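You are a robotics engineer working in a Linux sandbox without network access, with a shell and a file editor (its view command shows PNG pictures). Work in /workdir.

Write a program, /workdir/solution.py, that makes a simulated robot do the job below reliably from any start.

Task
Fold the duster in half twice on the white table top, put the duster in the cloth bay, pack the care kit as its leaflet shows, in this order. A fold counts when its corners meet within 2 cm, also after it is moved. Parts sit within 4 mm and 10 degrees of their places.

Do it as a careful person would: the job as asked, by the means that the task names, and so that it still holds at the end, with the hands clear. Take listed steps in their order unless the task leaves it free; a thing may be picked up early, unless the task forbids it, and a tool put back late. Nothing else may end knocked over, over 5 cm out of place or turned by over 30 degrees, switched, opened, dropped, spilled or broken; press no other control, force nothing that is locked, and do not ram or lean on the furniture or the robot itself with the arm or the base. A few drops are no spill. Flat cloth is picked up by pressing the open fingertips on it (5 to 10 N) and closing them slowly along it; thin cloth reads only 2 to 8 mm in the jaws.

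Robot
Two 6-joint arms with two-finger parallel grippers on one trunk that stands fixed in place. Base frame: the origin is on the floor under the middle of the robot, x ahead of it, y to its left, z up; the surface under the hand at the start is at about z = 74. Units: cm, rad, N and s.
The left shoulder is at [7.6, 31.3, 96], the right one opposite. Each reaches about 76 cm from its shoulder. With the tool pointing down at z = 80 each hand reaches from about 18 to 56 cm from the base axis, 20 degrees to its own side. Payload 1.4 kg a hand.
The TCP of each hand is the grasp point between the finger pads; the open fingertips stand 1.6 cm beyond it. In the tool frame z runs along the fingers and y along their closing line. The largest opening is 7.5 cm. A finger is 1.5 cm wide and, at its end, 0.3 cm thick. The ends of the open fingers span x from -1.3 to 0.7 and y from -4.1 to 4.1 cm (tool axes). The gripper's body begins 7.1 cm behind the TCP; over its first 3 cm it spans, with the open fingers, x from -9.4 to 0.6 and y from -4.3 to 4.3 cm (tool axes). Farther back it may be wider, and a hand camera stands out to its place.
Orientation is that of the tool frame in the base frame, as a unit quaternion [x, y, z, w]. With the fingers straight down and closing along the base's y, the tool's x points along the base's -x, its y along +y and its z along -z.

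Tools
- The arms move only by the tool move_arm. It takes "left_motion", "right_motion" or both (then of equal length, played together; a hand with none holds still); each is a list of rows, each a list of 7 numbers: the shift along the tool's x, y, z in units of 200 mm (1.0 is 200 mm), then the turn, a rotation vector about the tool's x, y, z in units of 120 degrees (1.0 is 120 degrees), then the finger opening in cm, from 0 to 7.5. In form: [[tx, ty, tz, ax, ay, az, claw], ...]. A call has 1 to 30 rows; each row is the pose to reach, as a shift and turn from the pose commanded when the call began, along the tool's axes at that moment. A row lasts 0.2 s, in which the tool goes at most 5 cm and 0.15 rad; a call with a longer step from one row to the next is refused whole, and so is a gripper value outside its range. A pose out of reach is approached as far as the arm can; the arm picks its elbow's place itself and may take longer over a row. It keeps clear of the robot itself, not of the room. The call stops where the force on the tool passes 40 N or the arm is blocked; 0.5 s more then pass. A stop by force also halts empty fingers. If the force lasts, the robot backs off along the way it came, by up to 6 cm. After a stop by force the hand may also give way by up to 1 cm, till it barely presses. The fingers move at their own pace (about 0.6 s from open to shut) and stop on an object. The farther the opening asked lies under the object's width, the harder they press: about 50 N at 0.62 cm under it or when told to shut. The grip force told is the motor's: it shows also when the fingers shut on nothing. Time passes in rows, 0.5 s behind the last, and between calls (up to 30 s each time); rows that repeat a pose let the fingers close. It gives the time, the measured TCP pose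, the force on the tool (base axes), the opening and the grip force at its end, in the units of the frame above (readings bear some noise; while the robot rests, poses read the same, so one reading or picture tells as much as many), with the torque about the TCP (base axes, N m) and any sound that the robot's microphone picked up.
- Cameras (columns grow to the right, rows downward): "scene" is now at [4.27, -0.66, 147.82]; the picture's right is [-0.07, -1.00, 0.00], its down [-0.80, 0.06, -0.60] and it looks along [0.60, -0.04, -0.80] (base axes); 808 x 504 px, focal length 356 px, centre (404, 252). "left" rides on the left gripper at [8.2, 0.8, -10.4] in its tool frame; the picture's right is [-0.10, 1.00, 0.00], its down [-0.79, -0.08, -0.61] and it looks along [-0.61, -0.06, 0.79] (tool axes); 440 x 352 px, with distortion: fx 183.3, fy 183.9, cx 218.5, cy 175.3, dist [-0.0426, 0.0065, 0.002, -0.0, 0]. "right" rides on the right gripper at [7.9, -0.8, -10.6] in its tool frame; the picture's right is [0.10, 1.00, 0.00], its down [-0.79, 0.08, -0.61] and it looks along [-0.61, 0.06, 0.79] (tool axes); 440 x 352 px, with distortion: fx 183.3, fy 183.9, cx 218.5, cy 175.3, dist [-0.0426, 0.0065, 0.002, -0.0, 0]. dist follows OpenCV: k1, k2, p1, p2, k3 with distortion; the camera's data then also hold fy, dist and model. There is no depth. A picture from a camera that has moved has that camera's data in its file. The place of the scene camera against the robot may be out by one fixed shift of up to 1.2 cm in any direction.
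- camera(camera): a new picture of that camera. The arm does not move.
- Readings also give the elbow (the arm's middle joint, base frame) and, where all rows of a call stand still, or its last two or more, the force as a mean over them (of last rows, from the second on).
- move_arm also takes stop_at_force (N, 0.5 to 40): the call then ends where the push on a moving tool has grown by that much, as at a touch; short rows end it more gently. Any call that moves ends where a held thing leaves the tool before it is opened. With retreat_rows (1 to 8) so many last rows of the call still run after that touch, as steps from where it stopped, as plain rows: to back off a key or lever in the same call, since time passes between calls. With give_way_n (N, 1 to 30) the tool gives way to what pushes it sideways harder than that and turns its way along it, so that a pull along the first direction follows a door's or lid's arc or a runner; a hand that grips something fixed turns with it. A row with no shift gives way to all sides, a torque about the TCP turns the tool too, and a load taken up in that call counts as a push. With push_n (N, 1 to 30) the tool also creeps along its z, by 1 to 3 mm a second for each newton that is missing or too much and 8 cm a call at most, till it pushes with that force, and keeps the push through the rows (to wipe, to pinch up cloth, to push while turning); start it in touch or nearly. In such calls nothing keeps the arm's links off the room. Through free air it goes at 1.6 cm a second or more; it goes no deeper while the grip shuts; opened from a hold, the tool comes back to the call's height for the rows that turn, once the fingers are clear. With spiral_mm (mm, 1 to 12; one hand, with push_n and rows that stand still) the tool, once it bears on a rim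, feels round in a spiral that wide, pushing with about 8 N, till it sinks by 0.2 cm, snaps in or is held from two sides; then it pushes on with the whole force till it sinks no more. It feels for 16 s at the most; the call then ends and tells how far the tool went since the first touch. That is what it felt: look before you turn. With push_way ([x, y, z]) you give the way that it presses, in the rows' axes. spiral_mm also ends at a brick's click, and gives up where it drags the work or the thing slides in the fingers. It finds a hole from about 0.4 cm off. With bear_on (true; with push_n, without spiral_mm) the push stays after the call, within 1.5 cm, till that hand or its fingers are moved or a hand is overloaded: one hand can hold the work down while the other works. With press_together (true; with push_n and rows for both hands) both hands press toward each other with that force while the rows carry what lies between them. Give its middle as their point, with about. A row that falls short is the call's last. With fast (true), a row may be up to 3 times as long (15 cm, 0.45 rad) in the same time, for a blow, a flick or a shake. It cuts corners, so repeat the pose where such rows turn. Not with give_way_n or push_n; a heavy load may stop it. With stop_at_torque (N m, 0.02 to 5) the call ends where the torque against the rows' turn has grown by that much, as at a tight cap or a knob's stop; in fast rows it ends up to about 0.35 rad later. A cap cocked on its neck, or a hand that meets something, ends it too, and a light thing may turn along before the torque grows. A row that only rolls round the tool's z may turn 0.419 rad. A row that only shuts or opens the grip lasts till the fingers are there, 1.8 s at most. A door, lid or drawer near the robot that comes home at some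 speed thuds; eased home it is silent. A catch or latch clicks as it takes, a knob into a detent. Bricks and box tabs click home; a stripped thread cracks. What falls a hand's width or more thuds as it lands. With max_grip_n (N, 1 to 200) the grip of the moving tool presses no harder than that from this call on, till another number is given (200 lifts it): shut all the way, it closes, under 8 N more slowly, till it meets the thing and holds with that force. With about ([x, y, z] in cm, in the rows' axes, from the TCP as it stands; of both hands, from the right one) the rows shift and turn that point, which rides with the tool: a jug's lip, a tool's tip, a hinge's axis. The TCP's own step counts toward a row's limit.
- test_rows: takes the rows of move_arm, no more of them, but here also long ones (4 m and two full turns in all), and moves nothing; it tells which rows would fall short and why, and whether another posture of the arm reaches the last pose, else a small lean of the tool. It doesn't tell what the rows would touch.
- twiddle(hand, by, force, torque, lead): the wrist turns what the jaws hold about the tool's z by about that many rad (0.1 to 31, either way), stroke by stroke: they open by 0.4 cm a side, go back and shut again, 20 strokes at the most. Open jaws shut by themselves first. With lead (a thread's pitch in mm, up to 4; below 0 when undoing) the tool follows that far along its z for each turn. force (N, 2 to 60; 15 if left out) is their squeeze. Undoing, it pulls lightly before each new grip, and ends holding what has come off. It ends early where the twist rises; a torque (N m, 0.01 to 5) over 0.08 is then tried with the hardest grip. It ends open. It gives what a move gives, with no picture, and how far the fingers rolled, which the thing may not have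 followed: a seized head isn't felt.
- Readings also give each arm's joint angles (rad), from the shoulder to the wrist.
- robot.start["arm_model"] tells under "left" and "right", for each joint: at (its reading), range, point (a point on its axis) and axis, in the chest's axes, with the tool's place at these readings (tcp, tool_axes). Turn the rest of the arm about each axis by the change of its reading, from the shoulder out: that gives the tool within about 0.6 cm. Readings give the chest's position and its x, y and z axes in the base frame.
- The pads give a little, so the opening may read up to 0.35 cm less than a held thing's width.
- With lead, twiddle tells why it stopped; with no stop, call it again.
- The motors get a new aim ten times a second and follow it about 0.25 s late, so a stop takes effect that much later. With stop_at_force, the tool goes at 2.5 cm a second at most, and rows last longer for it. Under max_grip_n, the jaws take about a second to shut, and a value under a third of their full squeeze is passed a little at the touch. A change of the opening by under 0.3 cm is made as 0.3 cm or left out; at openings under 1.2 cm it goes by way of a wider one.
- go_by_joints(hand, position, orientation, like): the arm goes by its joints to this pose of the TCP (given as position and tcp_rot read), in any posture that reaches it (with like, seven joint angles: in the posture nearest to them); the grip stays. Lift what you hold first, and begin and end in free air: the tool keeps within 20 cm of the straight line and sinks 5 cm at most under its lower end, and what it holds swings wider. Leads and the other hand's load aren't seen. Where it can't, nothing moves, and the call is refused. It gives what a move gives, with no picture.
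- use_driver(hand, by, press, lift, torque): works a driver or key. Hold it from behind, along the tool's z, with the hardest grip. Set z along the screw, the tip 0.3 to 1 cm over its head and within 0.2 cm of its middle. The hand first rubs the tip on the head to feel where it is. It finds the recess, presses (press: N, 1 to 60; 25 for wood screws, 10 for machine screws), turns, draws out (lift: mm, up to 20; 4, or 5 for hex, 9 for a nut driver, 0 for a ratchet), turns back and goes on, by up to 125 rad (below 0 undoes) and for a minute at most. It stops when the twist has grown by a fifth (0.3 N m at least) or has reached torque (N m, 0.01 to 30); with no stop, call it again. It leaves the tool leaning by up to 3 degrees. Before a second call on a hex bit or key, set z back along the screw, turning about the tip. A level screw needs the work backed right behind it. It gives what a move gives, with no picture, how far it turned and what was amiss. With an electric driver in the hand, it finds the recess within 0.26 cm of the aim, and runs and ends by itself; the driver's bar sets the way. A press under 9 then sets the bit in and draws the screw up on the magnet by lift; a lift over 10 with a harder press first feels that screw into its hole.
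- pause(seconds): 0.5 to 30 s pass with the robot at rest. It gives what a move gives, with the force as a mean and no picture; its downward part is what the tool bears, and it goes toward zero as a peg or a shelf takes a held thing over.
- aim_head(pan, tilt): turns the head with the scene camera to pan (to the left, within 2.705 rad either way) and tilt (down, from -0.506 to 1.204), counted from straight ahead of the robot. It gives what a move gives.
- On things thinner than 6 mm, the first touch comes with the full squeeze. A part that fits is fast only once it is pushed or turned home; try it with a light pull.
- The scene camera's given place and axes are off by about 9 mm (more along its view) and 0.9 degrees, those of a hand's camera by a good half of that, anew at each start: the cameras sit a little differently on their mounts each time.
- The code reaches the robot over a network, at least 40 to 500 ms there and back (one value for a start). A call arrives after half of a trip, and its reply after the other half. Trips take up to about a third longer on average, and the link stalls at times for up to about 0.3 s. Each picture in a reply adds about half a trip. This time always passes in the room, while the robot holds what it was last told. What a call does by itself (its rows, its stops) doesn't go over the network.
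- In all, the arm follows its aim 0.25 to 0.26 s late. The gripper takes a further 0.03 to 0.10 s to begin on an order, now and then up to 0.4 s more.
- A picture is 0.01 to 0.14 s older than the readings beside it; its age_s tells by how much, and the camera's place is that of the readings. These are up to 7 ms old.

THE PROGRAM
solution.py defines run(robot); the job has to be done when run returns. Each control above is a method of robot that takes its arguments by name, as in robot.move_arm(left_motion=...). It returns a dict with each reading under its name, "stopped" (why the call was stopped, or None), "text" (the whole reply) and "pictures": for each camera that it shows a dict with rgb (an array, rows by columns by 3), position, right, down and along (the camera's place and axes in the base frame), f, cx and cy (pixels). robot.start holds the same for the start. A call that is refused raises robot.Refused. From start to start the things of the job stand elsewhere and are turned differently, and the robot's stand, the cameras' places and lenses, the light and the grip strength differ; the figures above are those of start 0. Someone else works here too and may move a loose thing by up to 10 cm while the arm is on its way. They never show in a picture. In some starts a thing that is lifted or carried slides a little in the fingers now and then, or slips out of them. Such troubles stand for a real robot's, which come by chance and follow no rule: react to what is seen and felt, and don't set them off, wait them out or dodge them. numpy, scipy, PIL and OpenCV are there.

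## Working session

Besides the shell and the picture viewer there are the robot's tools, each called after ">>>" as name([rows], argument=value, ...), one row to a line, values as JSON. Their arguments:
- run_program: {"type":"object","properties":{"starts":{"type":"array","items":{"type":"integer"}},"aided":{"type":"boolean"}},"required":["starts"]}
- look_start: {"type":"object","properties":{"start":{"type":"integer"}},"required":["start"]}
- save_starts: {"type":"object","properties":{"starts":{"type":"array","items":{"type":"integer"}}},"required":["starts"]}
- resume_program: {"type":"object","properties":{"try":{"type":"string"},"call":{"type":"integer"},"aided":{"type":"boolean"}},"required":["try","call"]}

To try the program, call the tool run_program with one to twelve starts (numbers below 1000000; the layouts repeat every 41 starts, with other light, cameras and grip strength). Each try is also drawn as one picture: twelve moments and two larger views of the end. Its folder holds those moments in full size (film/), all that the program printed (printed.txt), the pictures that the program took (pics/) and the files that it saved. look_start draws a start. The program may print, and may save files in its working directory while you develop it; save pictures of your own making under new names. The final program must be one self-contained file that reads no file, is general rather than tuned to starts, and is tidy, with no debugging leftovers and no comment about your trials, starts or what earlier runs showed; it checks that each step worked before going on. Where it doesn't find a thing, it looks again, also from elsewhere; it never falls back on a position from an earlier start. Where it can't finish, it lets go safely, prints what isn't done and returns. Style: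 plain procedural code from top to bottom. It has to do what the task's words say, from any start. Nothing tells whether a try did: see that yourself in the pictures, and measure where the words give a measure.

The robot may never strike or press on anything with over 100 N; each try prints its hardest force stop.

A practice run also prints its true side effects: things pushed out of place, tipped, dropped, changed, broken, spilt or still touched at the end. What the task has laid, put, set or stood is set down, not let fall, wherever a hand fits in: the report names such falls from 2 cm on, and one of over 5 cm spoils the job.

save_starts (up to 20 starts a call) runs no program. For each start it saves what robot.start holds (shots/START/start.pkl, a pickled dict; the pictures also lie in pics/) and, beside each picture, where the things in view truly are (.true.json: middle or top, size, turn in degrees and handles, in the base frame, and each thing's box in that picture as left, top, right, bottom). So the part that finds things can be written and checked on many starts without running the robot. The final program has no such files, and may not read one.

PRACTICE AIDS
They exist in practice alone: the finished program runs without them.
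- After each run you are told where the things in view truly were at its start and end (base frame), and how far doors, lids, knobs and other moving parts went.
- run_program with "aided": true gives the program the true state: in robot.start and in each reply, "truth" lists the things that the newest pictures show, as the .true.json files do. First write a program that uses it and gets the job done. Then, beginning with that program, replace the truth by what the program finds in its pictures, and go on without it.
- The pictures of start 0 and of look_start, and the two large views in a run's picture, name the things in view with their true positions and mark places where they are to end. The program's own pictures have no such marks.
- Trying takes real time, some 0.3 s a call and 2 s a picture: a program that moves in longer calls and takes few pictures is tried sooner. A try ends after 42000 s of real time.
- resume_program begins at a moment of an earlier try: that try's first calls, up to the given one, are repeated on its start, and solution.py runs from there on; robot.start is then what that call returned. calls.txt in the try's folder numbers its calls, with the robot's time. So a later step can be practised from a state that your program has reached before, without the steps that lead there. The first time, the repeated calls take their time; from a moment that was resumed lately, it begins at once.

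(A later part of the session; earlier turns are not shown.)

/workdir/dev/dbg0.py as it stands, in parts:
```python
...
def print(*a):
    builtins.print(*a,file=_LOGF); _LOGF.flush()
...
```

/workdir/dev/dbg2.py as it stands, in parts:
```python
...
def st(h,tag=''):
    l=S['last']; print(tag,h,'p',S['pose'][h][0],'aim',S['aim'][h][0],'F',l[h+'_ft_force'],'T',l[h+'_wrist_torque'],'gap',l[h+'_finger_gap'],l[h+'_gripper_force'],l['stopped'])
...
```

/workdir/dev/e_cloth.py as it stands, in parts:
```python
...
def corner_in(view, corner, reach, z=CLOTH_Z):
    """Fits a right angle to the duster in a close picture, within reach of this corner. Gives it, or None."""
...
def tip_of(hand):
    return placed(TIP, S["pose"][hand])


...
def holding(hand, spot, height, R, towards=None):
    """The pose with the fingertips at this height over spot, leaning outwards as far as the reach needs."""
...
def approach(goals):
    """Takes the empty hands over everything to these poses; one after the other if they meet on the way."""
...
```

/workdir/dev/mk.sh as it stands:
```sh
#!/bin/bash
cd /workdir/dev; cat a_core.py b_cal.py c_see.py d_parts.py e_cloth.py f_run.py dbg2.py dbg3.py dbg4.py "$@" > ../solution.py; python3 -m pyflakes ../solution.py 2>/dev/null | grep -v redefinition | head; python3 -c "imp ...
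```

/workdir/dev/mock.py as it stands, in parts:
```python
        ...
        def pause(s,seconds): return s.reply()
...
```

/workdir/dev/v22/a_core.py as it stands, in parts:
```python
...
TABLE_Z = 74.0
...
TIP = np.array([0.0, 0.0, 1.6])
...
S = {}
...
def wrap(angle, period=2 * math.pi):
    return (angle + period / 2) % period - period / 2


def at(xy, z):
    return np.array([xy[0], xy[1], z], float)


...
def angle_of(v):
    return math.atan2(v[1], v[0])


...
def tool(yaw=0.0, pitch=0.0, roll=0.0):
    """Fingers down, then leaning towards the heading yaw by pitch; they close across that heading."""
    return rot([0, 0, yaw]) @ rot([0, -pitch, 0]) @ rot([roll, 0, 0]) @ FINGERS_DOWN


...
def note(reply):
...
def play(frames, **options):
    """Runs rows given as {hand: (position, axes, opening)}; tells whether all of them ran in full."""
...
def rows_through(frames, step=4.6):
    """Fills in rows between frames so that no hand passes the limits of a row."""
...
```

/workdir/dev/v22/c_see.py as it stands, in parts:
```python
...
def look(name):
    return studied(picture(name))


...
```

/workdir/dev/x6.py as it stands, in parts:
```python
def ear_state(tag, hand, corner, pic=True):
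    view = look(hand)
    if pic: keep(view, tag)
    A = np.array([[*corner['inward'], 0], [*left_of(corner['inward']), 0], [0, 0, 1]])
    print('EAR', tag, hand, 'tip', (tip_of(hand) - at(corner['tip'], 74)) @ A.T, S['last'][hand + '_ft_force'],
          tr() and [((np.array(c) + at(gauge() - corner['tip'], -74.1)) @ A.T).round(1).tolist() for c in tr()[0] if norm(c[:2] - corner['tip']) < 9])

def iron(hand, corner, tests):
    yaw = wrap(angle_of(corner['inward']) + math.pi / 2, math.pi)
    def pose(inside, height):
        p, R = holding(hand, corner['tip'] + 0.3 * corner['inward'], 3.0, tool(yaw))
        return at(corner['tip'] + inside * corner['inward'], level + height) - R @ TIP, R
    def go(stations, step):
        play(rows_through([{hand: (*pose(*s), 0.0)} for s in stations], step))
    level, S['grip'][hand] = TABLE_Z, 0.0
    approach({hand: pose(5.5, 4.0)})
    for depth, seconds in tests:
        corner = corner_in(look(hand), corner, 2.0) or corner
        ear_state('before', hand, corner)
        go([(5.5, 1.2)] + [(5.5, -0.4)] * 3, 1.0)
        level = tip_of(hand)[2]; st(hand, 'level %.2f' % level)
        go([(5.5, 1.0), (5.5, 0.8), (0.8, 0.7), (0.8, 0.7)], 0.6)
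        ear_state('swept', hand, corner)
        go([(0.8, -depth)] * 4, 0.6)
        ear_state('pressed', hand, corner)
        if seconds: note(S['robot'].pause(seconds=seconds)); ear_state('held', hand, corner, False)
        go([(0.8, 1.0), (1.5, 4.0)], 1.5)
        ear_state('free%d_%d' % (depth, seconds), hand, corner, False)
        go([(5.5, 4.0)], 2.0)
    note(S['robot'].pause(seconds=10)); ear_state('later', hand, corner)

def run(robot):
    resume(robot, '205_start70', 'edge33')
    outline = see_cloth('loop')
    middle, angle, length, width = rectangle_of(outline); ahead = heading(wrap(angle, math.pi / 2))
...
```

View /tmp/m.png

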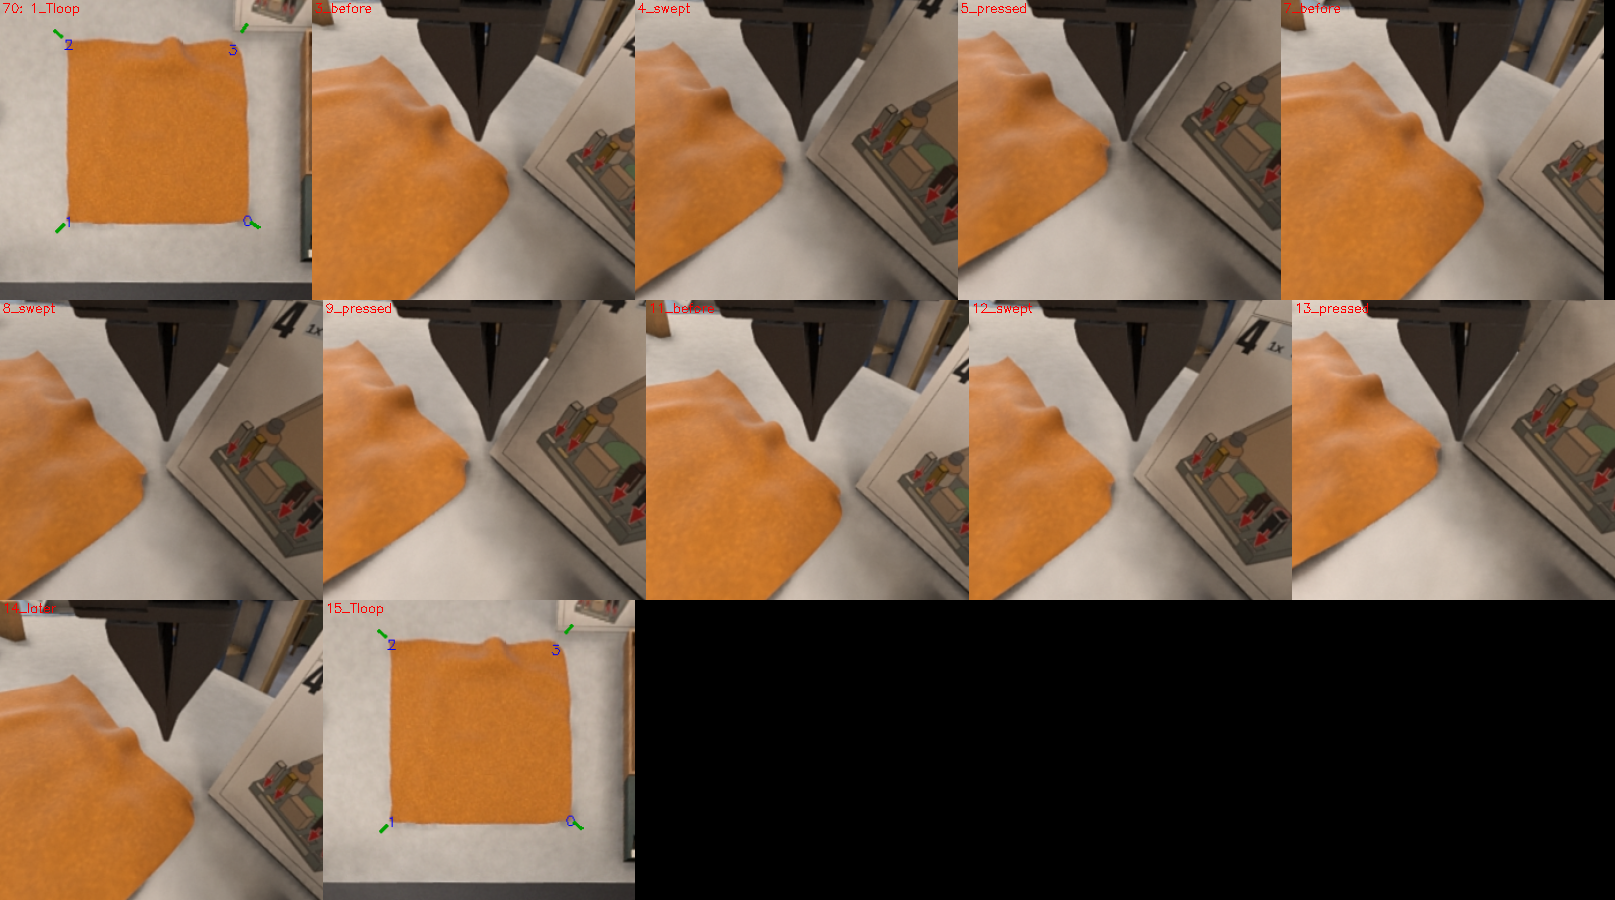

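```bash
cd /workdir/dev; grep -h "DOWN" ../runs/205_start*/log.txt | cut -c1-150 | head -60; grep -h "SHOW down" ../runs/205_start*/log.txt | cut -c1-330; grep -n "def show" -A12 dbg*.py; sed -n 250,380p a_core.py
```

```text
 450.1 DOWN left tip-far [-2.5  -0.99] [[3.2, 0.6, -1.6], [-0.0, 1.0, -0.6]]
 450.1 DOWN right tip-far [-1.56  0.34] [[2.9, -0.7, -1.0], [0.1, -1.3, -0.3]]
1086.0 DOWN left tip-far [-1.94 -0.66] [[0.5, 0.5, 0.3], [2.2, 0.5, -1.6]]
1086.0 DOWN right tip-far [-2.37 -0.1 ] [[2.1, -0.7, -0.1], [0.1, -1.2, -0.4]]
 512.0 DOWN left tip-far [-2.18 -1.18] [[2.6, 0.6, -0.3], [-0.3, 1.0, -0.4]]
 512.0 DOWN right tip-far [-2.15  0.55] [[3.2, -1.0, -0.3], [0.1, -1.4, -0.4]]
 981.3 DOWN left tip-far [-2.41 -1.57] [[3.1, 1.4, -1.2], [0.6, -1.7, 1.4]]
 981.3 DOWN right tip-far [-1.88  1.18] [[2.4, -0.4, -1.4], [0.2, -0.5, -0.2]]
1283.5 DOWN left tip-far [-2.26 -1.55] [[-0.0, 0.8, 0.2], [2.2, 0.7, -1.2]]
1283.5 DOWN right tip-far [-1.8   0.94] [[0.8, -1.2, 0.9], [2.2, -1.0, -0.8]]
 481.6 DOWN left tip-far [-2.12 -1.38] [[2.3, 1.5, -1.3], [0.8, -0.2, 1.0]]
 481.6 DOWN right tip-far [-2.33  0.81] [[-0.0, -1.6, -0.7], [3.0, -0.7, -1.4]]
 703.1 DOWN left tip-far [-2.   -1.33] [[2.1, 1.4, -1.3], [0.9, -0.7, 1.1]]
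 703.1 DOWN right tip-far [-2.37  0.85] [[-0.0, -1.7, -0.8], [2.8, -1.0, -1.1]]
1201.9 DOWN left tip-far [-1.78 -1.56] [[2.2, 1.2, -0.4], [0.1, 0.6, -0.3]]
1201.9 DOWN right tip-far [-2.33  1.05] [[-0.1, -1.4, -0.8], [2.4, -1.2, -1.1]]
1932.4 DOWN left tip-far [-2.26 -1.86] [[3.1, 1.0, -0.8], [-0.0, 1.2, -0.4]]
1932.4 DOWN right tip-far [-2.01  1.03] [[3.1, -1.7, -1.1], [0.2, -1.5, -0.2]]
2164.1 DOWN left tip-far [-2.31 -1.29] [[2.9, 0.5, -1.1], [-0.0, 1.0, -0.3]]
2164.1 DOWN right tip-far [-2.1   0.69] [[3.1, -1.3, -1.3], [0.1, -1.1, -0.3]]
 390.0 DOWN left tip-far [-2.27 -1.74] [[0.1, 1.1, -0.1], [2.8, 1.0, -1.1]]
 390.0 DOWN right tip-far [-2.43  0.97] [[1.0, 1.3, 2.1], [3.1, -1.2, -1.3]]
1618.9 DOWN left tip-far [-1.62 -1.58] [[-0.0, 0.8, -0.2], [3.4, 0.8, -0.7]]
1618.9 DOWN right tip-far [-2.18  0.89] [[-0.0, -1.2, 0.2], [2.2, -0.1, -1.4]]
 574.1 DOWN left tip-far [-1.67 -1.76] [[0.1, 1.3, -0.2], [2.7, 0.6, -0.2]]
 574.1 DOWN right tip-far [-2.47  1.12] [[3.4, -1.0, -1.6], [0.1, -1.2, -0.6]]
 748.5 DOWN left tip-far [-2.18 -1.53] [[3.0, 1.3, -1.2], [-0.1, 0.7, -0.4]]
 748.5 DOWN right tip-far [-2.35  1.08] [[0.6, -1.5, 0.3], [4.0, -1.0, -0.2]]
1330.3 DOWN left tip-far [-2.22 -2.08] [[0.3, -1.5, 0.4], [3.2, 2.1, -1.0]]
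1330.3 DOWN right tip-far [-1.69  1.53] [[0.8, -0.7, 0.6], [3.2, -0.8, -0.4]]
1700.3 DOWN left tip-far [-2.19 -2.32] [[0.7, -0.3, 1.1], [2.9, 1.6, -0.6]]
1700.3 DOWN right tip-far [-2.07  1.38] [[0.4, -1.2, -0.0], [3.4, -1.4, -1.1]]
 468.4 DOWN left tip-far [-1.97 -1.56] [[2.3, 0.6, -0.3], [0.4, 0.6, 0.8]]
 468.4 DOWN right tip-far [-2.15  1.04] [[3.6, -0.7, -1.3], [0.1, -1.3, -0.3]]
1573.5 DOWN left tip-far [-1.75 -1.82] [[-0.1, 0.9, 0.1], [2.5, 1.1, -0.2]]
1573.5 DOWN right tip-far [-2.32  1.28] [[3.4, -1.1, -1.1], [1.0, 1.3, 1.5]]
1316.7 DOWN left tip-far [-2.15 -1.52] [[2.8, 1.0, -0.6], [-1.3, -0.2, -0.1]]
1316.7 DOWN right tip-far [-2.09  0.86] [[0.3, -0.9, 0.5], [2.5, 0.0, -1.3]]
1676.1 DOWN left tip-far [-2.51 -2.07] [[2.9, 1.6, -0.5], [0.1, -0.2, 0.1]]
1676.1 DOWN right tip-far [-1.87  1.38] [[3.0, -0.2, -0.1], [-0.1, -0.8, -0.1]]
1703.8 DOWN left tip-far [-2.4  -1.73] [[0.4, -1.7, 1.2], [3.4, 1.6, -0.9]]
1703.8 DOWN right tip-far [-1.85  1.18] [[0.0, -1.3, -0.2], [2.6, -0.3, -0.0]]
2094.0 DOWN left tip-far [-2.41 -1.59] [[2.9, 0.3, -0.5], [0.4, 0.6, 1.0]]
2094.0 DOWN right tip-far [-1.76  0.98] [[2.6, -1.1, 0.1], [0.2, -0.7, -0.1]]
 589.3 DOWN left tip-far [-2.19 -1.19] [[-0.1, 1.2, -0.6], [3.0, 1.1, -1.5]]
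 589.3 DOWN right tip-far [-1.96  0.72] [[3.5, -0.5, -0.9], [0.1, -0.8, -0.3]]
 752.8 DOWN left tip-far [-2.15 -1.55] [[2.5, 0.9, -1.4], [0.1, 1.1, -0.4]]
 752.8 DOWN right tip-far [-2.    1.16] [[2.2, -1.2, -1.8], [1.1, 0.9, 1.2]]
 558.7 SHOW down top/bot [[6.5, 3.8, 2.4], [5.6, 2.2, 3.7]] L [6.  5.3 1.6] K [ 8.2 13.2  1.9] in tool [[1.0, 0.2, -1.5], [2.4, -0.9, -2.8]] F 3.3 0.2 0.23 far [[9.2, 0.3, 0.1], [8.1, 0.4, 0.6]]
 635.1 SHOW down top/bot [[7.3, 2.7, 5.0], [6.5, 1.3, 4.2]] L [6.  4.4 2. ] K [ 6.7 12.4  1.8] in tool [[0.5, -0.1, -3.7], [2.2, -0.5, -3.1]] F 4.3 0.21 0.18 far [[9.2, 0.5, 0.8], [8.8, 0.5, 1.3]]
1410.7 SHOW down top/bot [[7.6, 0.3, 3.2], [6.7, 0.8, 3.7]] L [7.5 3.8 1.7] K [ 8.  11.2  1.8] in tool [[2.9, -0.3, -2.6], [2.4, -1.3, -2.6]] F 3.5 0.21 0.18 far [[9.0, -0.5, 0.1], [8.9, -0.2, 0.3]]
 830.5 SHOW down top/bot [[7.4, 0.2, 3.5], [7.2, 0.4, 4.2]] L [7.3 4.1 1.7] K [ 7.  10.8  2.3] in tool [[3.2, -0.7, -2.8], [2.8, -1.2, -3.2]] F 2.9 0.2 0.25 far [[8.6, 0.8, 0.1], [9.4, 0.4, 0.3]]
1325.8 SHOW down top/bot [[8.2, 0.1, 3.6], [7.8, 0.4, 3.2]] L [6.8 3.9 1.5] K [ 6.5 10.9  3. ] in tool [[2.8, 0.4, -3.6], [2.7, 0.2, -3.0]] F 0.6 0.2 0.23 far [[8.2, 0.0, 0.3], [8.3, -0.7, 1.0]]
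 499.7 SHOW down top/bot [[11.0, -0.2, 3.9], [9.3, 0.2, 4.0]] L [9.8 3.7 1.3] K [10.9 10.6  2. ] in tool [[2.8, 0.6, -3.9], [2.6, -1.1, -3.5]] F 1.0 0.22 0.19 far [[13.0, -0.1, 0.1], [12.7, 0.1, 0.9]]
1782.0 SHOW down top/bot [[6.2, 4.4, 3.5], [5.8, 3.2, 3.9]] L [5.3 6.5 1.3] K [ 4.4 14.5  1.8] in tool [[1.3, -0.1, -2.9], [2.4, -0.7, -3.5]] F 2.5 0.21 0.21 far [[8.4, 2.8, 0.1], [8.4, 3.2, 0.6]]
 861.6 SHOW down top/bot [[-1.2, 12.2, 1.3], [7.5, 2.4, 2.6]] L [7.6 6.7 0.9] K [ 4.9 14.8  5.2] in tool [[-4.5, -8.3, 4.3], [3.5, -0.8, -2.8]] F -0.4 0.16 0.12 far [[9.4, 2.8, 0.1], [8.9, 2.7, 0.1]]
1815.0 SHOW down top/bot [[7.6, 0.3, 3.4], [7.9, -0.2, 3.8]] L [5.8 2.8 1.4] K [ 3.9 10.9  2. ] in tool [[1.9, 0.4, -3.1], [2.3, 0.4, -3.7]] F 2.1 0.2 0.18 far [[9.8, -0.3, 0.4], [10.1, 0.3, 0.8]]
 601.1 SHOW down top/bot [[8.2, 0.6, 3.3], [7.8, -0.3, 3.3]] L [6.1 3.3 1.3] K [ 5.4 10.8  2.3] in tool [[1.8, 0.8, -3.4], [2.7, 0.4, -3.4]] F 3.4 0.22 0.2 far [[8.2, -0.1, 0.3], [8.3, -0.0, 0.7]]
1707.9 SHOW down top/bot [[7.5, -0.7, 2.5], [5.4, -0.7, 3.0]] L [5.8 3.5 1.2] K [ 6.4 10.4  1.9] in tool [[3.1, 1.3, -3.4], [3.5, -0.8, -2.9]] F 1.5 0.22 0.22 far [[7.2, -0.5, 0.2], [7.3, -0.3, 0.5]]
1788.7 SHOW down top/bot [[9.4, 2.2, 1.3], [7.0, 1.7, 3.2]] L [8.1 5.2 1.6] K [ 8.1 12.4  1.8] in tool [[2.7, 1.4, -1.2], [3.0, -1.4, -2.2]] F 4.4 0.21 0.21 far [[9.6, 1.2, 0.0], [10.3, 1.3, 0.7]]
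 717.5 SHOW down top/bot [[8.4, 2.3, 2.9], [4.1, 5.9, 0.7]] L [6.1 5.5 1.9] K [ 8.7 13.   2.5] in tool [[1.5, 2.0, -3.2], [0.9, -1.0, 2.0]] F 3.8 0.2 0.2 far [[7.1, 0.6, 0.1], [7.0, 0.7, 0.6]]
 863.2 SHOW down top/bot [[7.5, 1.5, 3.4], [5.4, 1.6, 3.5]] L [5.2 4.9 1.8] K [ 6.9 13.1  2.5] in tool [[2.2, 1.2, -3.6], [2.6, -0.5, -2.6]] F 4.0 0.21 0.23 far [[7.3, 1.4, 0.1], [6.0, 0.7, 1.2]]
dbg4.py:72:def show(tag, a):
dbg4.py-73-    keep(look('left'), 'L' + tag)
dbg4.py-74-    if not tr(): return
dbg4.py-75-    A = np.array([[*a, 0], [*-left_of(a), 0], [0, 0, 1]]); O = at(S['P0'], 74)
dbg4.py-76-    C = np.array(tr()[0])[S['layers']] + at(gauge(), 0)
dbg4.py-77-    print('SHOW', tag, 'top/bot', ((C[2:] - O) @ A.T).round(1).tolist(), 'L', ((tip_of('left') - O) @ A.T).round(1), 'K', ((tip_of('right') - O) @ A.T).round(1),
dbg4.py-78-          'in tool', ((C[2:] - tip_of('left')) @ S['pose']['left'][1]).round(1).tolist(), 'F', S['last']['left_ft_force'][2], gap('left'), gap('right'), 'far', ((C[:2] - O) @ A.T).round(1).tolist())
dbg4.py-79-
dbg4.py-80-
dbg4.py-81-def more_views(hand, corner):
dbg4.py-82-    S['far'] = {hand: corner}; S['grip'][hand] = OPEN; lv = level_at(corner['tip'] + 5 * corner['inward'])
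dbg4.py-83-    for k, (inside, height, pitch) in enumerate(((6.5, 2.4 + 8 * lv, 0.62 - 0.5 * lv), (8, 2.2 + 3 * lv, 0.15), (7, 2.2 + 3 * lv, -0.3))):
dbg4.py-84-        spot = corner['tip'] + inside * corner['inward']


def frames_along(ways, step=4.0):
    """Frames that take each hand through its list of (position, axes); the hands pass their way points together."""
    last = {hand: (S["aim"][hand][0], wrist_angles(hand, *S["aim"][hand])) for hand in ways}
    frames = []
    for goals in zip(*ways.values()):
        goals = {hand: (p, wrist_angles(hand, p, R)) for hand, (p, R) in zip(ways, goals)}
        count = max(1, *(math.ceil(max(norm(p - last[hand][0]) / step, np.abs(a - last[hand][1]).max() / 0.115))
                         for hand, (p, a) in goals.items()))
        for share in np.arange(1, count + 1) / count:
            frame = {}
            for hand, (p, angles) in goals.items():
                p0, angles0 = last[hand]
                between = p0 + (p - p0) * share
                frame[hand] = (between, reachable_pose(hand, between, angles0 + (angles - angles0) * share),
                               S["grip"][hand])
            frames.append(frame)
        last = goals
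    return frames


def travel(ways, step=4.0, **options):
    return play(frames_along(ways, step), **options)


def accepted(ways):
    """Asks the robot whether the hands could take their ways, from the second pose on, without meeting the robot itself."""
    motions = {hand + "_motion": [row_of(chain(inverse(S["sent"][hand]), pose_for(hand, motor_joints(hand, *pose))),
                                         S["grip"][hand]) for pose in way] for hand, way in ways.items()}
    for rows in motions.values():
        for before, row in zip(rows, rows[1:]):
            if math.dist(before[3:6], row[3:6]) > 1.5:
                row[3:6] = (row[3:6] - 3 * unit(row[3:6])).tolist()
    short = " ".join(re.findall(r"fall short: row ([\d, ]+)", S["robot"].test_rows(**motions)["text"]))
    return all(row == "1" for row in re.findall(r"\d+", short))


def has_room(hand, pose, spare=0.7):
    """Whether the hand keeps clear of the robot's own body at this pose, with some room to spare."""
    p, R = pose
    if p[0] > 33 or p[2] > 98 and abs(p[1]) > 50:
        return True
    half_rolled = turned((p + [10, 0, 8], R), -0.6 * wrist_angles(hand, p, R)[2])
    return accepted({hand: [half_rolled, (p + [6, 0, 6], R), (p + [0, 0, 3], R), (p - [spare, 0, 0], R)]})


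def with_room(hand, pose):
    """The same pose, moved as far ahead as it takes to clear the robot's own body."""
    return next(moved for moved in ((pose[0] + [ahead, 0, 0], pose[1]) for ahead in range(0, 32, 2))
                if has_room(hand, moved))


def straight(hand, p, R=None, step=3.0, rest=0, **options):
    """Moves in a straight line without changing the lean for the sake of reach."""
    frame = {hand: (np.asarray(p, float), S["aim"][hand][1] if R is None else R, S["grip"][hand])}
    return play(rows_through([frame], step) + [frame] * rest, **options)


def set_grip(hands, openings, **options):
    return play([{hand: (*S["aim"][hand], opening) for hand in hands} for opening in openings], **options)


def park(*hands):
    """Lifts the hands and takes them to the sides, out of the scene camera's way."""
    ways = {}
    for hand in hands:
        p, R = S["aim"][hand]
        rest = (np.array([22.0, 52.0 * SIDE[hand], 100.0]), tool(0.9 * SIDE[hand], 0.1))
        if norm(p - rest[0]) > 3:
            up = with_room(hand, (at(p, max(p[2], 94.0)), R))
            ways[hand] = [up, (np.array([max(up[0][0], 30.0), up[0][1], up[0][2]]), R) if abs(p[1]) < 44 else up, rest]
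    if ways and not travel(ways):
        for hand, way in ways.items():
            if not travel({hand: [(S["aim"][hand][0] + [6, 0, 3], S["aim"][hand][1]), way[-1]]}):
                regain_posture(hand, way[-1])


def regain_posture(hand, pose):
    """Takes an arm that is stuck, as with its elbow bent the wrong way, to this pose by its joints."""
    q = motor_joints(hand, *pose)
    p, R = pose_for(hand, q)
    try:
        note(S["robot"].go_by_joints(hand=hand, position=p.tolist(), like=np.insert(q, 2, 0.0).tolist(),
                                     orientation=Rotation.from_matrix(R).as_quat().tolist()))
    except S["robot"].Refused as refusal:
        print("The arm cannot be moved by its joints:", refusal)
    resync(hand)


# ---------------------------------------------------------------- cameras

def camera_of(shot):
    axes = np.array([shot["right"], shot["down"], shot["along"]], float).T
    return {"pose": (np.array(shot["position"], float), Rotation.from_matrix(axes).as_matrix()),
            "f": np.array([shot["f"], shot.get("fy", shot["f"])], float),
            "c": np.array([shot["cx"], shot["cy"]], float),
            "dist": np.array(shot.get("dist", np.zeros(5)), float), "rgb": np.asarray(shot["rgb"], np.uint8)}


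def raw_picture(name):
    reply = S["robot"].camera(camera=name)
    S["truth"] = {t["name"]: t for t in reply.get("truth", [])}  # DEV
    return dict(camera_of(reply["pictures"][name]), name=name, gap=gap(name) if name in SIDE else None)


def calibrated(cam):
    """The same picture with the camera's true pose; of a hand's camera also with the tool's pose at that moment."""
    fix = S["fix"][cam["name"]]
    if cam["name"] == "scene":
        return dict(cam, pose=nudged(cam["pose"], fix))
    held_at = true_pose(cam["name"], chain(cam["pose"], inverse(fix["told mount"])))
    return dict(cam, pose=chain(held_at, fix["mount"]), tool=held_at)


def picture(name):
    return calibrated(raw_picture(name))


def distort(xy, k):
    x, y = xy[..., 0], xy[..., 1]
    r2 = np.minimum(x * x + y * y, 3.5)
    radial = 1 + r2 * (k[0] + r2 * (k[1] + r2 * k[4]))
    return np.stack([x * radial + 2 * k[2] * x * y + k[3] * (r2 + 2 * x * x),
                     y * radial + k[2] * (r2 + 2 * y * y) + 2 * k[3] * x * y], -1)


def project(cam, points):
    q = (np.asarray(points, float) - cam["pose"][0]) @ cam["pose"][1]
    return distort(q[..., :2] / np.maximum(q[..., 2:], 0.01), cam["dist"]) * cam["f"] + cam["c"]
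```

```bash
cd /workdir/dev; cat t33.py; python3 t33.py '205*'; grep -n "START" -A32 ../runs/205_start59/log.txt | grep -v bear | cut -c1-260 | head -50; grep -n "def layers" -A8 dbg*.py; grep -n "def gauge" -A8 dbg*.py; grep -n "def near_corner" -A6 dbg*.py
```

```text
import re,glob,pickle,numpy as np,sys,ast
np.set_printoptions(precision=1,suppress=True)
def arr(s): return np.array([float(v) for v in re.findall(r'-?\d+\.?\d*',s)])
for f in sorted(sum((glob.glob('/workdir/runs/%s/log.txt'%p) for p in sys.argv[1:]),[])):
    d=f[:-7]; os_=sorted(glob.glob(d+'o0*.pkl'))
    g=pickle.load(open(os_[0],'rb'))[2] if os_ else np.zeros(2)
    C=None; on=False; out=''
    for l in open(f):
        m=re.search(r'top \d+ (loop|b) \((\[\[.*?\]\])',l)
        if m: C=np.array(ast.literal_eval(m.group(2)))
        if ' START ' in l: on=True; out=f.split('/')[3]+' '+l[:7]; st=arr(l[13:]); n=0
        if not on: continue
        if 'pinch right' in l:
            n+=1
            spot=arr(re.search(r'right (\[.*?\])',l).group(1)); got=arr(re.search(r'got (\[.*?\])',l).group(1)); gap=float(re.search(r'gap (\S+)',l).group(1))
            K=spot+got[:2]; o=np.argsort(C[:,0]); ah=C[o[2:],:2].mean(0)-C[o[:2],:2].mean(0); ah/=np.linalg.norm(ah); A=np.array([ah,[ah[1],-ah[0]]])
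            k=A@(K-C[o[:2],:2].mean(0)-g)
        if 'SHOW ready' in l: r=arr(l.split('top/bot')[1]); out+=' n%d t-b %s z %.1f %.1f K %s gap %.2f ready top %s bot %s'%(n,st[3:5]-st[6:8],st[5],st[8],k,gap,r[:3],r[3:6])
        if 'SHOW shut' in l: r=arr(l.split('in tool')[1]); out+=' flap %s %s'%(r[[0,2]],r[[3,5]])
        if 'RELEASED' in l or 'LOST' in l: print(out, l.split()[-1] if 'REL' in l else 'LOST'); on=False
205_start48  509.2  n1 t-b [-0.4 -0.4] z 1.0 0.0 K [ 2.4 11.1] gap 0.23 ready top [1.1 1.  1.2] bot [ 0.3 -0.1  0.3] flap [ 1.1 -2. ] [ 1.6 -2.8] 4.2
205_start50  578.8  n1 t-b [-0.3  0. ] z -0.3 -0.7 K [ 2.3 11.4] gap 0.21 ready top [-0.4  1.4  2.9] bot [0.  1.1 1. ] flap [ 0.5 -4.3] [ 2.3 -3.6] 2.2
205_start50 1350.4  n1 t-b [0.7 0.3] z 0.0 0.0 K [ 2.3 10.8] gap 0.18 ready top [ 1.6 -0.2  0.6] bot [0.9 0.6 0.1] flap [ 2.9 -3.3] [ 2.2 -3. ] 1.8
205_start53  770.4  n1 t-b [0.9 1.4] z 0.0 0.0 K [2.7 9.7] gap 0.23 ready top [ 1.9 -0.4  0.4] bot [0.5 0.7 0.2] flap [ 3.2 -3.2] [ 1.3 -2.8] 1.9
205_start53 1268.3  n1 t-b [0.  0.1] z 0.7 0.2 K [ 2.5 10.1] gap 0.23 ready top [ 1.1 -0.2  1.1] bot [ 1.  -0.2  1. ] flap [ 2.7 -3.6] [ 3.1 -2.9] 1.2
205_start59  448.4  n1 t-b [-0.2  0.5] z 0.7 0.0 K [ 2.2 11. ] gap 0.19 ready top [ 0.3 -0.1  1. ] bot [0.4 0.4 0.4] flap [ 3.  -4.3] [ 2.8 -3.3] 1.3
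205_start60 1692.5  n2 t-b [0.3 0. ] z 0.6 0.5 K [ 3.4 10.4] gap 0.21 ready top [0.9 0.9 1.9] bot [ 0.  -0.6  1.6] flap [ 1.4 -3. ] [ 2.3 -3.3] 2.1
205_start61  808.9  n1 t-b [ 0.9 -0.5] z 1.4 -0.2 K [ 3.5 10.7] gap 0.12 ready top [2.9 3.3 0.9] bot [ 0.6 -0.8  0.1] flap [2.2 1.6] [ 2.9 -3.5] 14.5
205_start61 1760.7  n1 t-b [0.6 0. ] z -0.2 -0.4 K [ 3.8 11. ] gap 0.20 ready top [1.1 1.1 1.3] bot [0.3 0.2 1.2] flap [ 2.2 -3.4] [ 2.4 -3.9] 1.6
205_start63  538.5  n1 t-b [-0.6  0. ] z 0.6 0.4 K [ 2.1 10.9] gap 0.20 ready top [0.7 1.4 2. ] bot [0.5 0.2 1.2] flap [ 1.9 -3.8] [ 3.2 -3.6] 1.0
205_start63 1643.7  n1 t-b [-0.3  0.1] z 1.0 0.3 K [ 2.  10.7] gap 0.22 ready top [ 0.8 -0.5  1.3] bot [0.6 0.4 0.5] flap [ 3.8 -3.7] [ 3.  -2.8] 1.4
205_start66 1736.3  n1 t-b [ 1.8 -0.9] z 0.8 -0.5 K [ 1.3 10.5] gap 0.21 ready top [3.2 0.  1.9] bot [ 1.1 -0.7  0.1] flap [ 2.5 -1.5] [ 1.3 -2. ] 2.4
205_start69  656.8  n1 t-b [-0.1 -0.2] z 1.3 0.0 K [ 2.5 11. ] gap 0.20 ready top [ 0.6 -1.   1.2] bot [ 0.7 -0.1  0.1] flap [ 2.5 -4.4] [1.1 1. ] 6.6
205_start70  812.6  n1 t-b [-0.3  0.9] z 0.6 0.0 K [ 2.9 10.6] gap 0.23 ready top [ 0.5 -0.2  1.1] bot [0.9 0.5 0.1] flap [ 2.7 -3.9] [ 2.7 -2.3] 2.6
151: 448.4 START (-0.5 -0.2 0.6) (-28.8 -0.0 0.7) (-28.6 -0.5 0.0) max 28.8
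152- 452.2 corner right 0.82 [33.44 -7.95] [-0.2  0.4] 0.00 (3, array([ 2. , 13.8])) 
159- 466.8    pinch right [35.99 -7.12] open 3.8 down [-0.54  0.08 -0.18] got [ 0.37  2.39 -0.08] gap 0.19 (3, [-0.6, 11.5, -1.7])
160- 470.3 top 46 tent ([[35.3, 7.2, 74.9], [63.5, 3.9, 74.7], [63.9, 4.0, 74.1], [35.3, 6.7, 74.4]], 0.4, 84.4) area 199 [28.4, 0.7, 28.7, 0.7, 28.8, 28.3]
161- 470.3 TENT [ 0.12 -0.47] [[0.3, 0.1], [0.2, 0.6]]
162- 480.5 behind [-0.03  0.27  0.82]
163- 480.5 SHOW ready top/bot [[0.3, -0.1, 1.0], [0.4, 0.4, 0.4]] L [1.2 4.4 2.9] K [5.5 8.1 8.7] in tool [[4.4, -1.8, -1.7], [4.2, -2.1, -1.0]] F 0.4 5.98 0.19 far [[29.1, 0.2, 0.1], [28.7, 0.4, 0.7]]
164- 482.2 SHOW in top/bot [[0.5, -0.5, 1.1], [0.8, 0.3, 0.9]] L [4.2 4.3 2.9] K [5.5 8.1 8.8] in tool [[3.6, -4.0, -3.3], [3.0, -3.9, -2.6]] F 0.5 5.98 0.19 far [[29.1, 0.2, 0.1], [28.7, 0.4, 0.7]]
165- 486.3 SHOW shut top/bot [[2.1, 0.0, 3.5], [1.6, 0.8, 2.3]] L [3.2 5.  2.3] K [5.3 8.1 8.7] in tool [[3.0, -0.1, -4.3], [2.8, -1.2, -3.3]] F 2.0 0.22 0.19 far [[29.0, 0.2, 0.1], [28.5, 0.3, 0.7]]
166- 491.0 SHOW lay top/bot [[-5.0, 1.2, 17.4], [-7.0, 0.9, 16.6]] L [-6.   4.9 14.4] K [-6.  11.9 13.8] in tool [[2.6, 1.1, -4.0], [3.1, -1.0, -3.4]] F 0.1 0.22 0.19 far [[12.3, 0.0, 0.1], [11.8, 0.2, 0.8]]
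167- 491.0 corner left 0.72 [46.86  5.75] [-0.1 -0.1] 0.00 (1, array([-0.1, -0.1])) 
168- 495.2 SHOW lay top/bot [[6.1, 0.9, 8.9], [3.5, 0.5, 9.1]] L [3.6 4.1 6.5] K [ 3.8 11.1  7.1] in tool [[2.1, 1.6, -3.8], [2.7, -0.9, -3.3]] F 1.0 0.22 0.19 far [[12.3, 0.0, 0.1], [11.8, 0.2, 0.8]]
169- 495.2 corner left 0.81 [46.76  5.65] [0.  0.5] 0.00 (2, array([ 0.4, -0.4])) 
170- 497.3 SHOW lay top/bot [[9.6, 0.7, 5.5], [6.9, 0.5, 5.8]] L [7.3 4.  3.2] K [ 7.7 11.1  4. ] in tool [[2.3, 1.5, -3.7], [2.6, -1.1, -3.3]] F -0.4 0.22 0.19 far [[12.3, 0.0, 0.1], [11.8, 0.2, 0.8]]
171- 497.3 corner left 0.81 [46.76  6.15] [0.  0.2] 0.06 (2, array([ 0.4, -0.6])) 
172- 499.7 SHOW down top/bot [[11.0, -0.2, 3.9], [9.3, 0.2, 4.0]] L [9.8 3.7 1.3] K [10.9 10.6  2. ] in tool [[2.8, 0.6, -3.9], [2.6, -1.1, -3.5]] F 1.0 0.22 0.19 far [[13.0, -0.1, 0.1], [12.7, 0.1, 0.9]]
173- 502.0 RELEASED (-0.1 -0.1 0.1) (-0.1 0.7 0.0) (-0.7 0.6 0.9) max 1.3
174- 509.6 corner left 0.78 [46.76  6.35] [1.9 0.5] 0.11 (0, array([-0.1, -0.3])) 
175- 509.6 CHK2LEFT (-0.1 -0.1 0.1) (-0.1 0.7 0.0) (-0.7 0.6 0.9) max 1.3
176- 509.6 MEASURE 2 left 1.4 0.9
177- 509.6 VERDICT 2 True [0.8, 0.2, 1.3, 1.1, 0.7, 1.2]
178- 519.9 top 61 loop ([[48.6, 6.7, 74.1], [48.6, 5.9, 74.2], [48.7, 6.0, 74.1], [48.0, 6.6, 75.0]], 0.26, 76.7) area 212 [0.8, 0.2, 1.3, 1.1, 0.7, 1.2]
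179- 521.1 MARK packet61
180- 521.1 PACKET
181- 521.1 is_square 14.946593284606934 15.621376037597656 0.9094149240407671
182- 521.1 caddy 0.8516779472974327 [ 53.03 -34.6   74.  ] -0.08154035070975273 [53.1, -34.5, 75.7]
dbg3.py:52:def layers(ahead):
dbg3.py-53-    if not tr() or 'layers' not in S: return
dbg3.py-54-    S['truth']={t['name']:t for t in S['last'].get('truth',[])} if S['last'].get('truth') and 0 else S['truth']
dbg3.py-55-    C=np.array(tr()[0])[S['layers']]; A=np.array([[*ahead,0],[*left_of(ahead),0],[0,0,1]])
dbg3.py-56-    return ' '.join('(%.1f %.1f %.1f)'%tuple(v) for v in ((C-C[0])@A.T)[1:])+' max %.1f'%max(dists())
dbg3.py-57-def sample_view(view,tag,ahead):
dbg3.py-58-    _N[0]+=1
dbg3.py-59-    pickle.dump(dict(view={k:view.get(k) for k in('pose','f','c','dist','rgb','name','gap','tool')},truth=tr(),gauge=gauge(),
dbg3.py-60-        S={k:v for k,v in S.items() if k in('fix','own gripper','caddy','table','parts','layers','open corner','zone','far','pose','felt table')}),open(f'v{_N[0]:03d}_{tag}.pkl','wb'))
dbg3.py:20:def gauge():
dbg3.py-21-    t=S['truth'].get('care kit caddy')
dbg3.py-22-    if t and 'gauge' not in S: S['gauge']=S['caddy'][0][:2]-t['centre'][:2]
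dbg3.py-23-    return S.get('gauge',np.zeros(2))
dbg3.py-24-def dists():
dbg3.py-25-    if not tr(): return
dbg3.py-26-    C=np.array(tr()[0]); return [round(norm(C[i]-C[j]),1) for i,j in((0,1),(1,2),(2,3),(3,0),(0,2),(1,3))]
dbg3.py-27-def near_corner(p):
dbg3.py-28-    if not tr(): return
dbg3.py:27:def near_corner(p):
dbg3.py-28-    if not tr(): return
dbg3.py-29-    E=np.array(tr()[0])[:,:2]+gauge()-p; i=int(np.linalg.norm(E,axis=1).argmin()); return i,E[i].round(1)
dbg3.py-30-def resume(robot,run,tag):
dbg3.py-31-    begin(robot); keepers={k:S[k] for k in('robot','last')}
dbg3.py-32-    S.update(pickle.load(open(f'/workdir/runs/{run}/state_{tag}.pkl','rb'))); S.update(keepers); note(robot.start)
dbg3.py-33-def mark(tag):
--
dbg4.py:68:def near_corner3(p):
dbg4.py-69-    if not tr(): return
dbg4.py-70-    E = np.array(tr()[0]) + at(gauge(), 0) - p; i = int(np.linalg.norm(E, axis=1).argmin()); return i, E[i].round(1).tolist()
dbg4.py-71-
dbg4.py-72-def show(tag, a):
dbg4.py-73-    keep(look('left'), 'L' + tag)
dbg4.py-74-    if not tr(): return
```

```bash
cd /workdir/dev; cat > t40.py <<'EOF'
import re,glob,numpy as np,sys
np.set_printoptions(precision=1,suppress=True)
def arr(s): return np.array([float(v) for v in re.findall(r'-?\d+\.?\d*',s)])
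for f in sorted(sum((glob.glob('/workdir/runs/%s/log.txt'%p) for p in sys.argv[1:]),[])):
    rows=[]; turns=[]
    for l in open(f):
        if ' START ' in l: rows=[]; turns=[]; st=arr(l[13:])
        if 'SHOW lay' in l or 'SHOW down' in l: rows.append(arr(l.split('top/bot')[1]))
        if 'corner left' in l and rows and len(rows)<4: turns.append(re.search(r'corner left (\S+) \[.*?\] \[.*?\] (\S+)',l).groups())
        if 'RELEASED' in l and len(rows)==4:
            fars=[r[-6:].reshape(2,3).mean(0) for r in rows]; r=rows[3]
            print(f.split('/')[3][4:],l[:5],'far0',st[:2],'L3',rows[2][6:9]-fars[2]*[1,1,0],'L',r[6:9]-fars[2]*[1,1,0],'K-L',r[9:11]-r[6:8],'push',(fars[3]-fars[2])[:2],' '.join(t[1] for t in turns),l.split('RELEASED')[1].strip())
EOF
python3 t40.py '205*' '199*' '185*'
```

```text
start11 1250. far0 [-1.5  1.5] L3 [-4.1  3.6  4.2] L [-1.4  3.8  1.7] K-L [-0.1  9.3] push [-0.4 -0.6] -0.18 0.06 0.12 (-2.5 1.2 0.3) (0.1 -0.8 2.0) (-11.2 -13.2 2.7) max 17.5
start13  869. far0 [-1.3 -0.5] L3 [-3.5  3.4  3.4] L [-1.2  3.5  1.5] K-L [-0.2  7.9] push [ 0.  -0.3] -0.06 0.00 0.06 (-2.2 0.0 0.9) (2.5 -2.7 0.3) (-0.1 0.1 1.1) max 5.5
start16  606. far0 [ 0.5 -0. ] L3 [-5.   4.2  3.5] L [-2.5  4.   0.9] K-L [ 0.4 10.6] push [0. 0.] 0.00 0.06 0.00 (0.4 0.3 0.0) (0.1 0.6 0.1) (-1.8 0.5 0.3) max 2.2
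start18  910. far0 [-0.3  0.7] L3 [-3.7  3.7  3.3] L [-1.4  3.5  1.6] K-L [1.4 7.8] push [ 0.4 -0.3] 0.00 0.06 0.06 (-1.7 1.6 0.8) (0.1 1.8 1.2) (-14.5 -11.9 1.2) max 20.0
start3  513. far0 [-0.1  0.3] L3 [-5.1  2.3  3.1] L [-2.6  2.8  1.2] K-L [-1.3  7.9] push [0.5 0.1] -0.12 -0.12 0.00 (-1.7 0.8 0.1) (1.3 -0.4 0.0) (-0.9 1.5 0.8) max 3.2
start5  556. far0 [-0.6  0.5] L3 [-3.7  4.5  3.3] L [-1.2  4.   1.8] K-L [2.3 7.6] push [0.5 0.1] 0.00 0.06 0.18 (-0.6 0.8 0.0) (0.7 0.5 0.0) (-0.5 0.9 0.0) max 1.3
start7  697. far0 [-0.2  0.7] L3 [-4.2  3.7  3.3] L [-1.8  3.7  1.4] K-L [0.4 7.6] push [ 0.  -0.4] 0.00 0.06 0.00 (-0.4 1.0 0.3) (-0.2 0.9 0.3) (-0.8 0.3 0.9) max 1.3
start7 1222. far0 [0.4 0.5] L3 [-4.1  4.   3.3] L [-1.9  3.7  0.7] K-L [1.4 8.2] push [-0.5 -0.4] 0.00 0.12 0.00 (0.3 0.5 0.1) (1.4 -0.1 0.3) (1.1 0.1 0.3) max 1.4
start9  579. far0 [0.7 0.3] L3 [-3.3  7.3  3.2] L [-1.4  7.3  1.5] K-L [0.7 7.6] push [ 0.5 -0.1] 0.00 0.00 0.00 (0.8 0.3 0.4) (3.6 -2.6 -0.4) (3.0 -3.0 -0.2) max 4.5
start23 1057. far0 [-0.3  0.9] L3 [-4.5  3.6  3.3] L [-1.8  3.6  1.4] K-L [0.3 6.9] push [-0.1 -0.1] 0.06 0.00 0.00 (0.1 0.2 0.0) (0.9 0.7 0.7) (-0.2 0.6 0.5) max 1.3
start24  915. far0 [ 0.  -0.5] L3 [-3.7  4.3  3.2] L [-2.2  4.4  2.1] K-L [1.7 7.3] push [ 0.3 -0.3] -0.06 0.18 0.06 (0.1 -0.0 0.0) (0.3 0.1 0.1) (0.1 -0.8 2.4) max 2.5
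start26  555. far0 [-0.5  1. ] L3 [-3.7  4.2  3.5] L [-1.1  4.2  1.1] K-L [0.4 6.9] push [-0.4 -0.5] 0.06 0.06 0.00 (-0.5 0.5 0.0) (1.9 -0.4 0.0) (1.2 -0.5 0.6) max 2.6
start27  738. far0 [-0.4  1.2] L3 [-3.9  3.4  3.2] L [-1.4  3.1  1.6] K-L [0.3 7.2] push [1.2 0.1] 0.06 0.00 0.00 (-1.0 2.4 0.0) (-0.2 2.1 0.0) (-4.2 -0.3 2.8) max 5.5
start27 1258. far0 [0.6 0. ] L3 [-4.5  3.2  3.2] L [-2.5  3.5  1.4] K-L [0.  8.2] push [ 0.  -0.2] -0.12 0.06 0.00 (0.3 0.2 0.2) (0.6 -1.1 -0.3) (0.2 -0.3 0.1) max 1.5
start30  716. far0 [-0.   0.1] L3 [-4.7  3.6  3.1] L [-2.2  3.7  0.9] K-L [-0.8  8.1] push [0.1 0.1] -0.06 0.00 0.00 (-0.1 -0.2 0.1) (1.0 -1.8 0.0) (1.0 -0.1 0.3) max 2.1
start43 1312. far0 [-1.1 -0.4] L3 [-4.6  2.4  3.2] L [-2.1  3.1  1.1] K-L [-2.   6.7] push [1.  0.1] -0.12 -0.06 0.00 (-0.9 0.3 0.0) (2.3 -0.2 0.0) (-0.2 0.1 0.2) max 3.3
start45  510. far0 [0.3 0.4] L3 [-3.7  3.8  3.6] L [-1.9  4.1  1.8] K-L [0.6 7.4] push [1.1 0.2] 0.06 0.00 0.00 (0.1 0.4 0.0) (0.2 0.4 0.2) (-0.4 0.8 0.5) max 1.0
start47  473. far0 [-0.3  1.1] L3 [-5.4  1.8  3.3] L [-2.4  2.5  1.5] K-L [-3.2  7.4] push [1.6 0.7] -0.12 -0.12 -0.12 (-1.5 2.5 0.0) (0.1 1.3 0.0) (-1.9 2.7 0.5) max 3.4
start49  554. far0 [-0.5  0.3] L3 [-4.3  3.5  3.4] L [-1.6  3.6  1.2] K-L [-0.8  6.8] push [1.3 0.3] 0.00 -0.06 0.00 (-0.8 0.9 0.0) (1.8 0.4 0.0) (-0.3 1.6 0.0) max 2.6
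start51 1480. far0 [ 0.  -0.2] L3 [-4.5  2.8  3.3] L [-2.2  3.5  1.4] K-L [-1.1  7.9] push [ 0.4 -0.2] -0.12 0.00 0.00 (0.3 -0.0 0.3) (0.7 -0.2 0.4) (0.2 -0.3 0.5) max 0.9
start48  561. far0 [0.3 0.3] L3 [-3.5  4.9  3.4] L [-1.   4.4  1.6] K-L [2.2 7.9] push [ 1.6 -0.6] 0.06 0.06 0.12 (-1.1 0.3 0.4) (-3.4 -2.4 0.8) (-0.8 -2.1 1.0) max 4.2
start50  637. far0 [ 0.5 -0.3] L3 [-4.4  3.6  3.2] L [-2.3  3.9  2. ] K-L [0.7 8. ] push [0.7 0. ] 0.00 0.00 0.00 (-0.3 0.2 0.3) (0.8 -1.6 -0.3) (-1.0 -0.3 0.2) max 2.2
start50 1413. far0 [-0.1 -0.3] L3 [-3.5  4.   3.2] L [-1.3  3.9  1.7] K-L [0.5 7.4] push [ 0.1 -0.2] 0.00 0.06 0.00 (-0.1 -0.2 0.1) (0.3 -0.4 1.0) (0.1 -0.6 1.7) max 1.8
start53  833. far0 [0.9 0.6] L3 [-3.9  3.5  3.5] L [-1.5  3.6  1.7] K-L [-0.3  6.7] push [0.2 0.1] 0.00 0.00 0.00 (0.8 0.4 0.1) (0.7 1.2 0.9) (0.6 1.2 1.4) max 1.9
start53 1328. far0 [0.5 0.8] L3 [-4.1  3.5  3.5] L [-1.5  3.6  1.5] K-L [-0.3  7. ] push [-0.1 -0.6] 0.00 0.00 0.00 (0.2 0.8 0.0) (1.0 0.6 0.0) (0.4 0.1 0.2) max 1.2
start59  502. far0 [-0.5 -0.2] L3 [-4.8  3.9  3.2] L [-2.2  3.6  1.3] K-L [1.1 6.9] push [ 0.8 -0.1] 0.00 0.00 0.06 (-0.1 -0.1 0.1) (-0.1 0.7 0.0) (-0.7 0.6 0.9) max 1.3
start60 1785. far0 [ 0.6 -0.5] L3 [-4.4  3.3  3.3] L [-2.1  3.5  1.3] K-L [-0.9  8. ] push [1. 0.] -0.12 0.06 0.00 (-0.0 -0.4 0.2) (-0.0 -2.0 0.3) (0.9 -0.3 0.5) max 2.1
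start61  864. far0 [0. 0.] L3 [-3.8  3.7  3.5] L [-1.5  4.   0.9] K-L [-2.7  8.1] push [0. 0.] -0.06 0.00 0.06 (-0.4 -0.0 0.0) (-11.1 -9.2 1.2) (-0.7 0.1 0.7) max 14.5
start61 1817. far0 [ 0.1 -0.3] L3 [-5.1  3.2  3.5] L [-2.7  3.4  1.4] K-L [-1.9  8.1] push [1.4 0.7] -0.12 -0.06 0.00 (0.4 -0.4 0.0) (-0.7 -0.5 0.4) (-1.1 0.1 0.4) max 1.6
start63  604. far0 [-0.1 -0. ] L3 [-4.4  3.5  3.1] L [-2.   3.4  1.3] K-L [-0.7  7.5] push [0.1 0.1] -0.06 0.00 0.00 (0.3 -0.1 0.0) (0.8 0.1 0.1) (-0.1 0.6 0.2) max 1.0
start63 1711. far0 [-0.2 -0.1] L3 [-3.5  4.2  3.1] L [-1.1  3.9  1.2] K-L [0.6 6.9] push [ 0.3 -0.1] 0.06 0.06 0.00 (0.0 -0.1 0.3) (1.0 0.5 0.9) (0.2 0.6 1.1) max 1.4
start66 1791. far0 [ 0.6 -0.1] L3 [-3.6  3.8  3.2] L [-1.3  3.9  1.6] K-L [0.  7.2] push [ 0.6 -0.1] 0.00 0.00 0.06 (0.7 0.0 0.0) (0.4 -0.8 0.1) (-0.2 0.1 2.2) max 2.4
start69  720. far0 [ 0.  -0.3] L3 [-3.1  4.8  3.5] L [-0.7  4.3  1.9] K-L [2.6 7.5] push [ 0.3 -0.5] 0.06 0.12 0.12 (-0.1 -0.1 0.4) (0.9 -1.1 0.0) (-3.7 -4.4 3.2) max 6.6
start70  865. far0 [-0.9  1.1] L3 [-3.6  3.8  3.6] L [-1.5  3.8  1.8] K-L [1.7 8.2] push [-0.1 -0.1] 0.06 0.00 0.06 (-0.9 1.2 0.6) (1.3 0.1 0.1) (-0.3 0.4 0.6) max 2.6
```

```bash
cd /workdir/dev; python3 - <<'EOF'
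s=open('x6.py').read()
a=s.index('def iron'); b=s.index('def run')
s=s[:a]+'''def iron(hand, corner, tests):
    yaw = wrap(angle_of(corner['inward']) + math.pi / 2, math.pi)
    def pose(inside, height):
        p, R = holding(hand, corner['tip'] + 0.3 * corner['inward'], 3.0, tool(yaw))
        return at(corner['tip'] + inside * corner['inward'], level + height) - R @ TIP + behind, R
    def go(stations, step):
        play(rows_through([{hand: (*pose(*s), 0.0)} for s in stations], step))
    level, behind, S['grip'][hand] = TABLE_Z, np.zeros(3), 0.0
    approach({hand: pose(5.5, 4.0)})
    for depth, seconds in tests:
        corner = corner_in(look(hand), corner, 2.0) or corner
        ear_state('before', hand, corner)
        go([(5.5, 2.0)] * 2, 1.0)
        behind = S['aim'][hand][0] - S['pose'][hand][0]
        go([(5.5, -0.8)] * 2, 1.0)
        level = tip_of(hand)[2]; st(hand, 'level %.2f' % level)
        go([(5.5, 2.2), (5.0, 0.8), (0.8, 0.7), (0.8, 0.7)], 0.7)
        ear_state('swept', hand, corner)
        go([(0.8, -depth)] * 4, 0.6)
        ear_state('pressed', hand, corner)
        if seconds: note(S['robot'].pause(seconds=seconds)); ear_state('held', hand, corner, False)
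        go([(0.8, 2.0), (1.5, 5.0)], 1.5)
        ear_state('free%d_%d' % (depth, seconds), hand, corner, False)
        go([(5.5, 5.0)], 2.0)
    note(S['robot'].pause(seconds=10)); ear_state('later', hand, corner)

'''+s[b:]
open('x6.py','w').write(s)
EOF
./mk.sh l2.py x6.py
```

```text
(no output)
```

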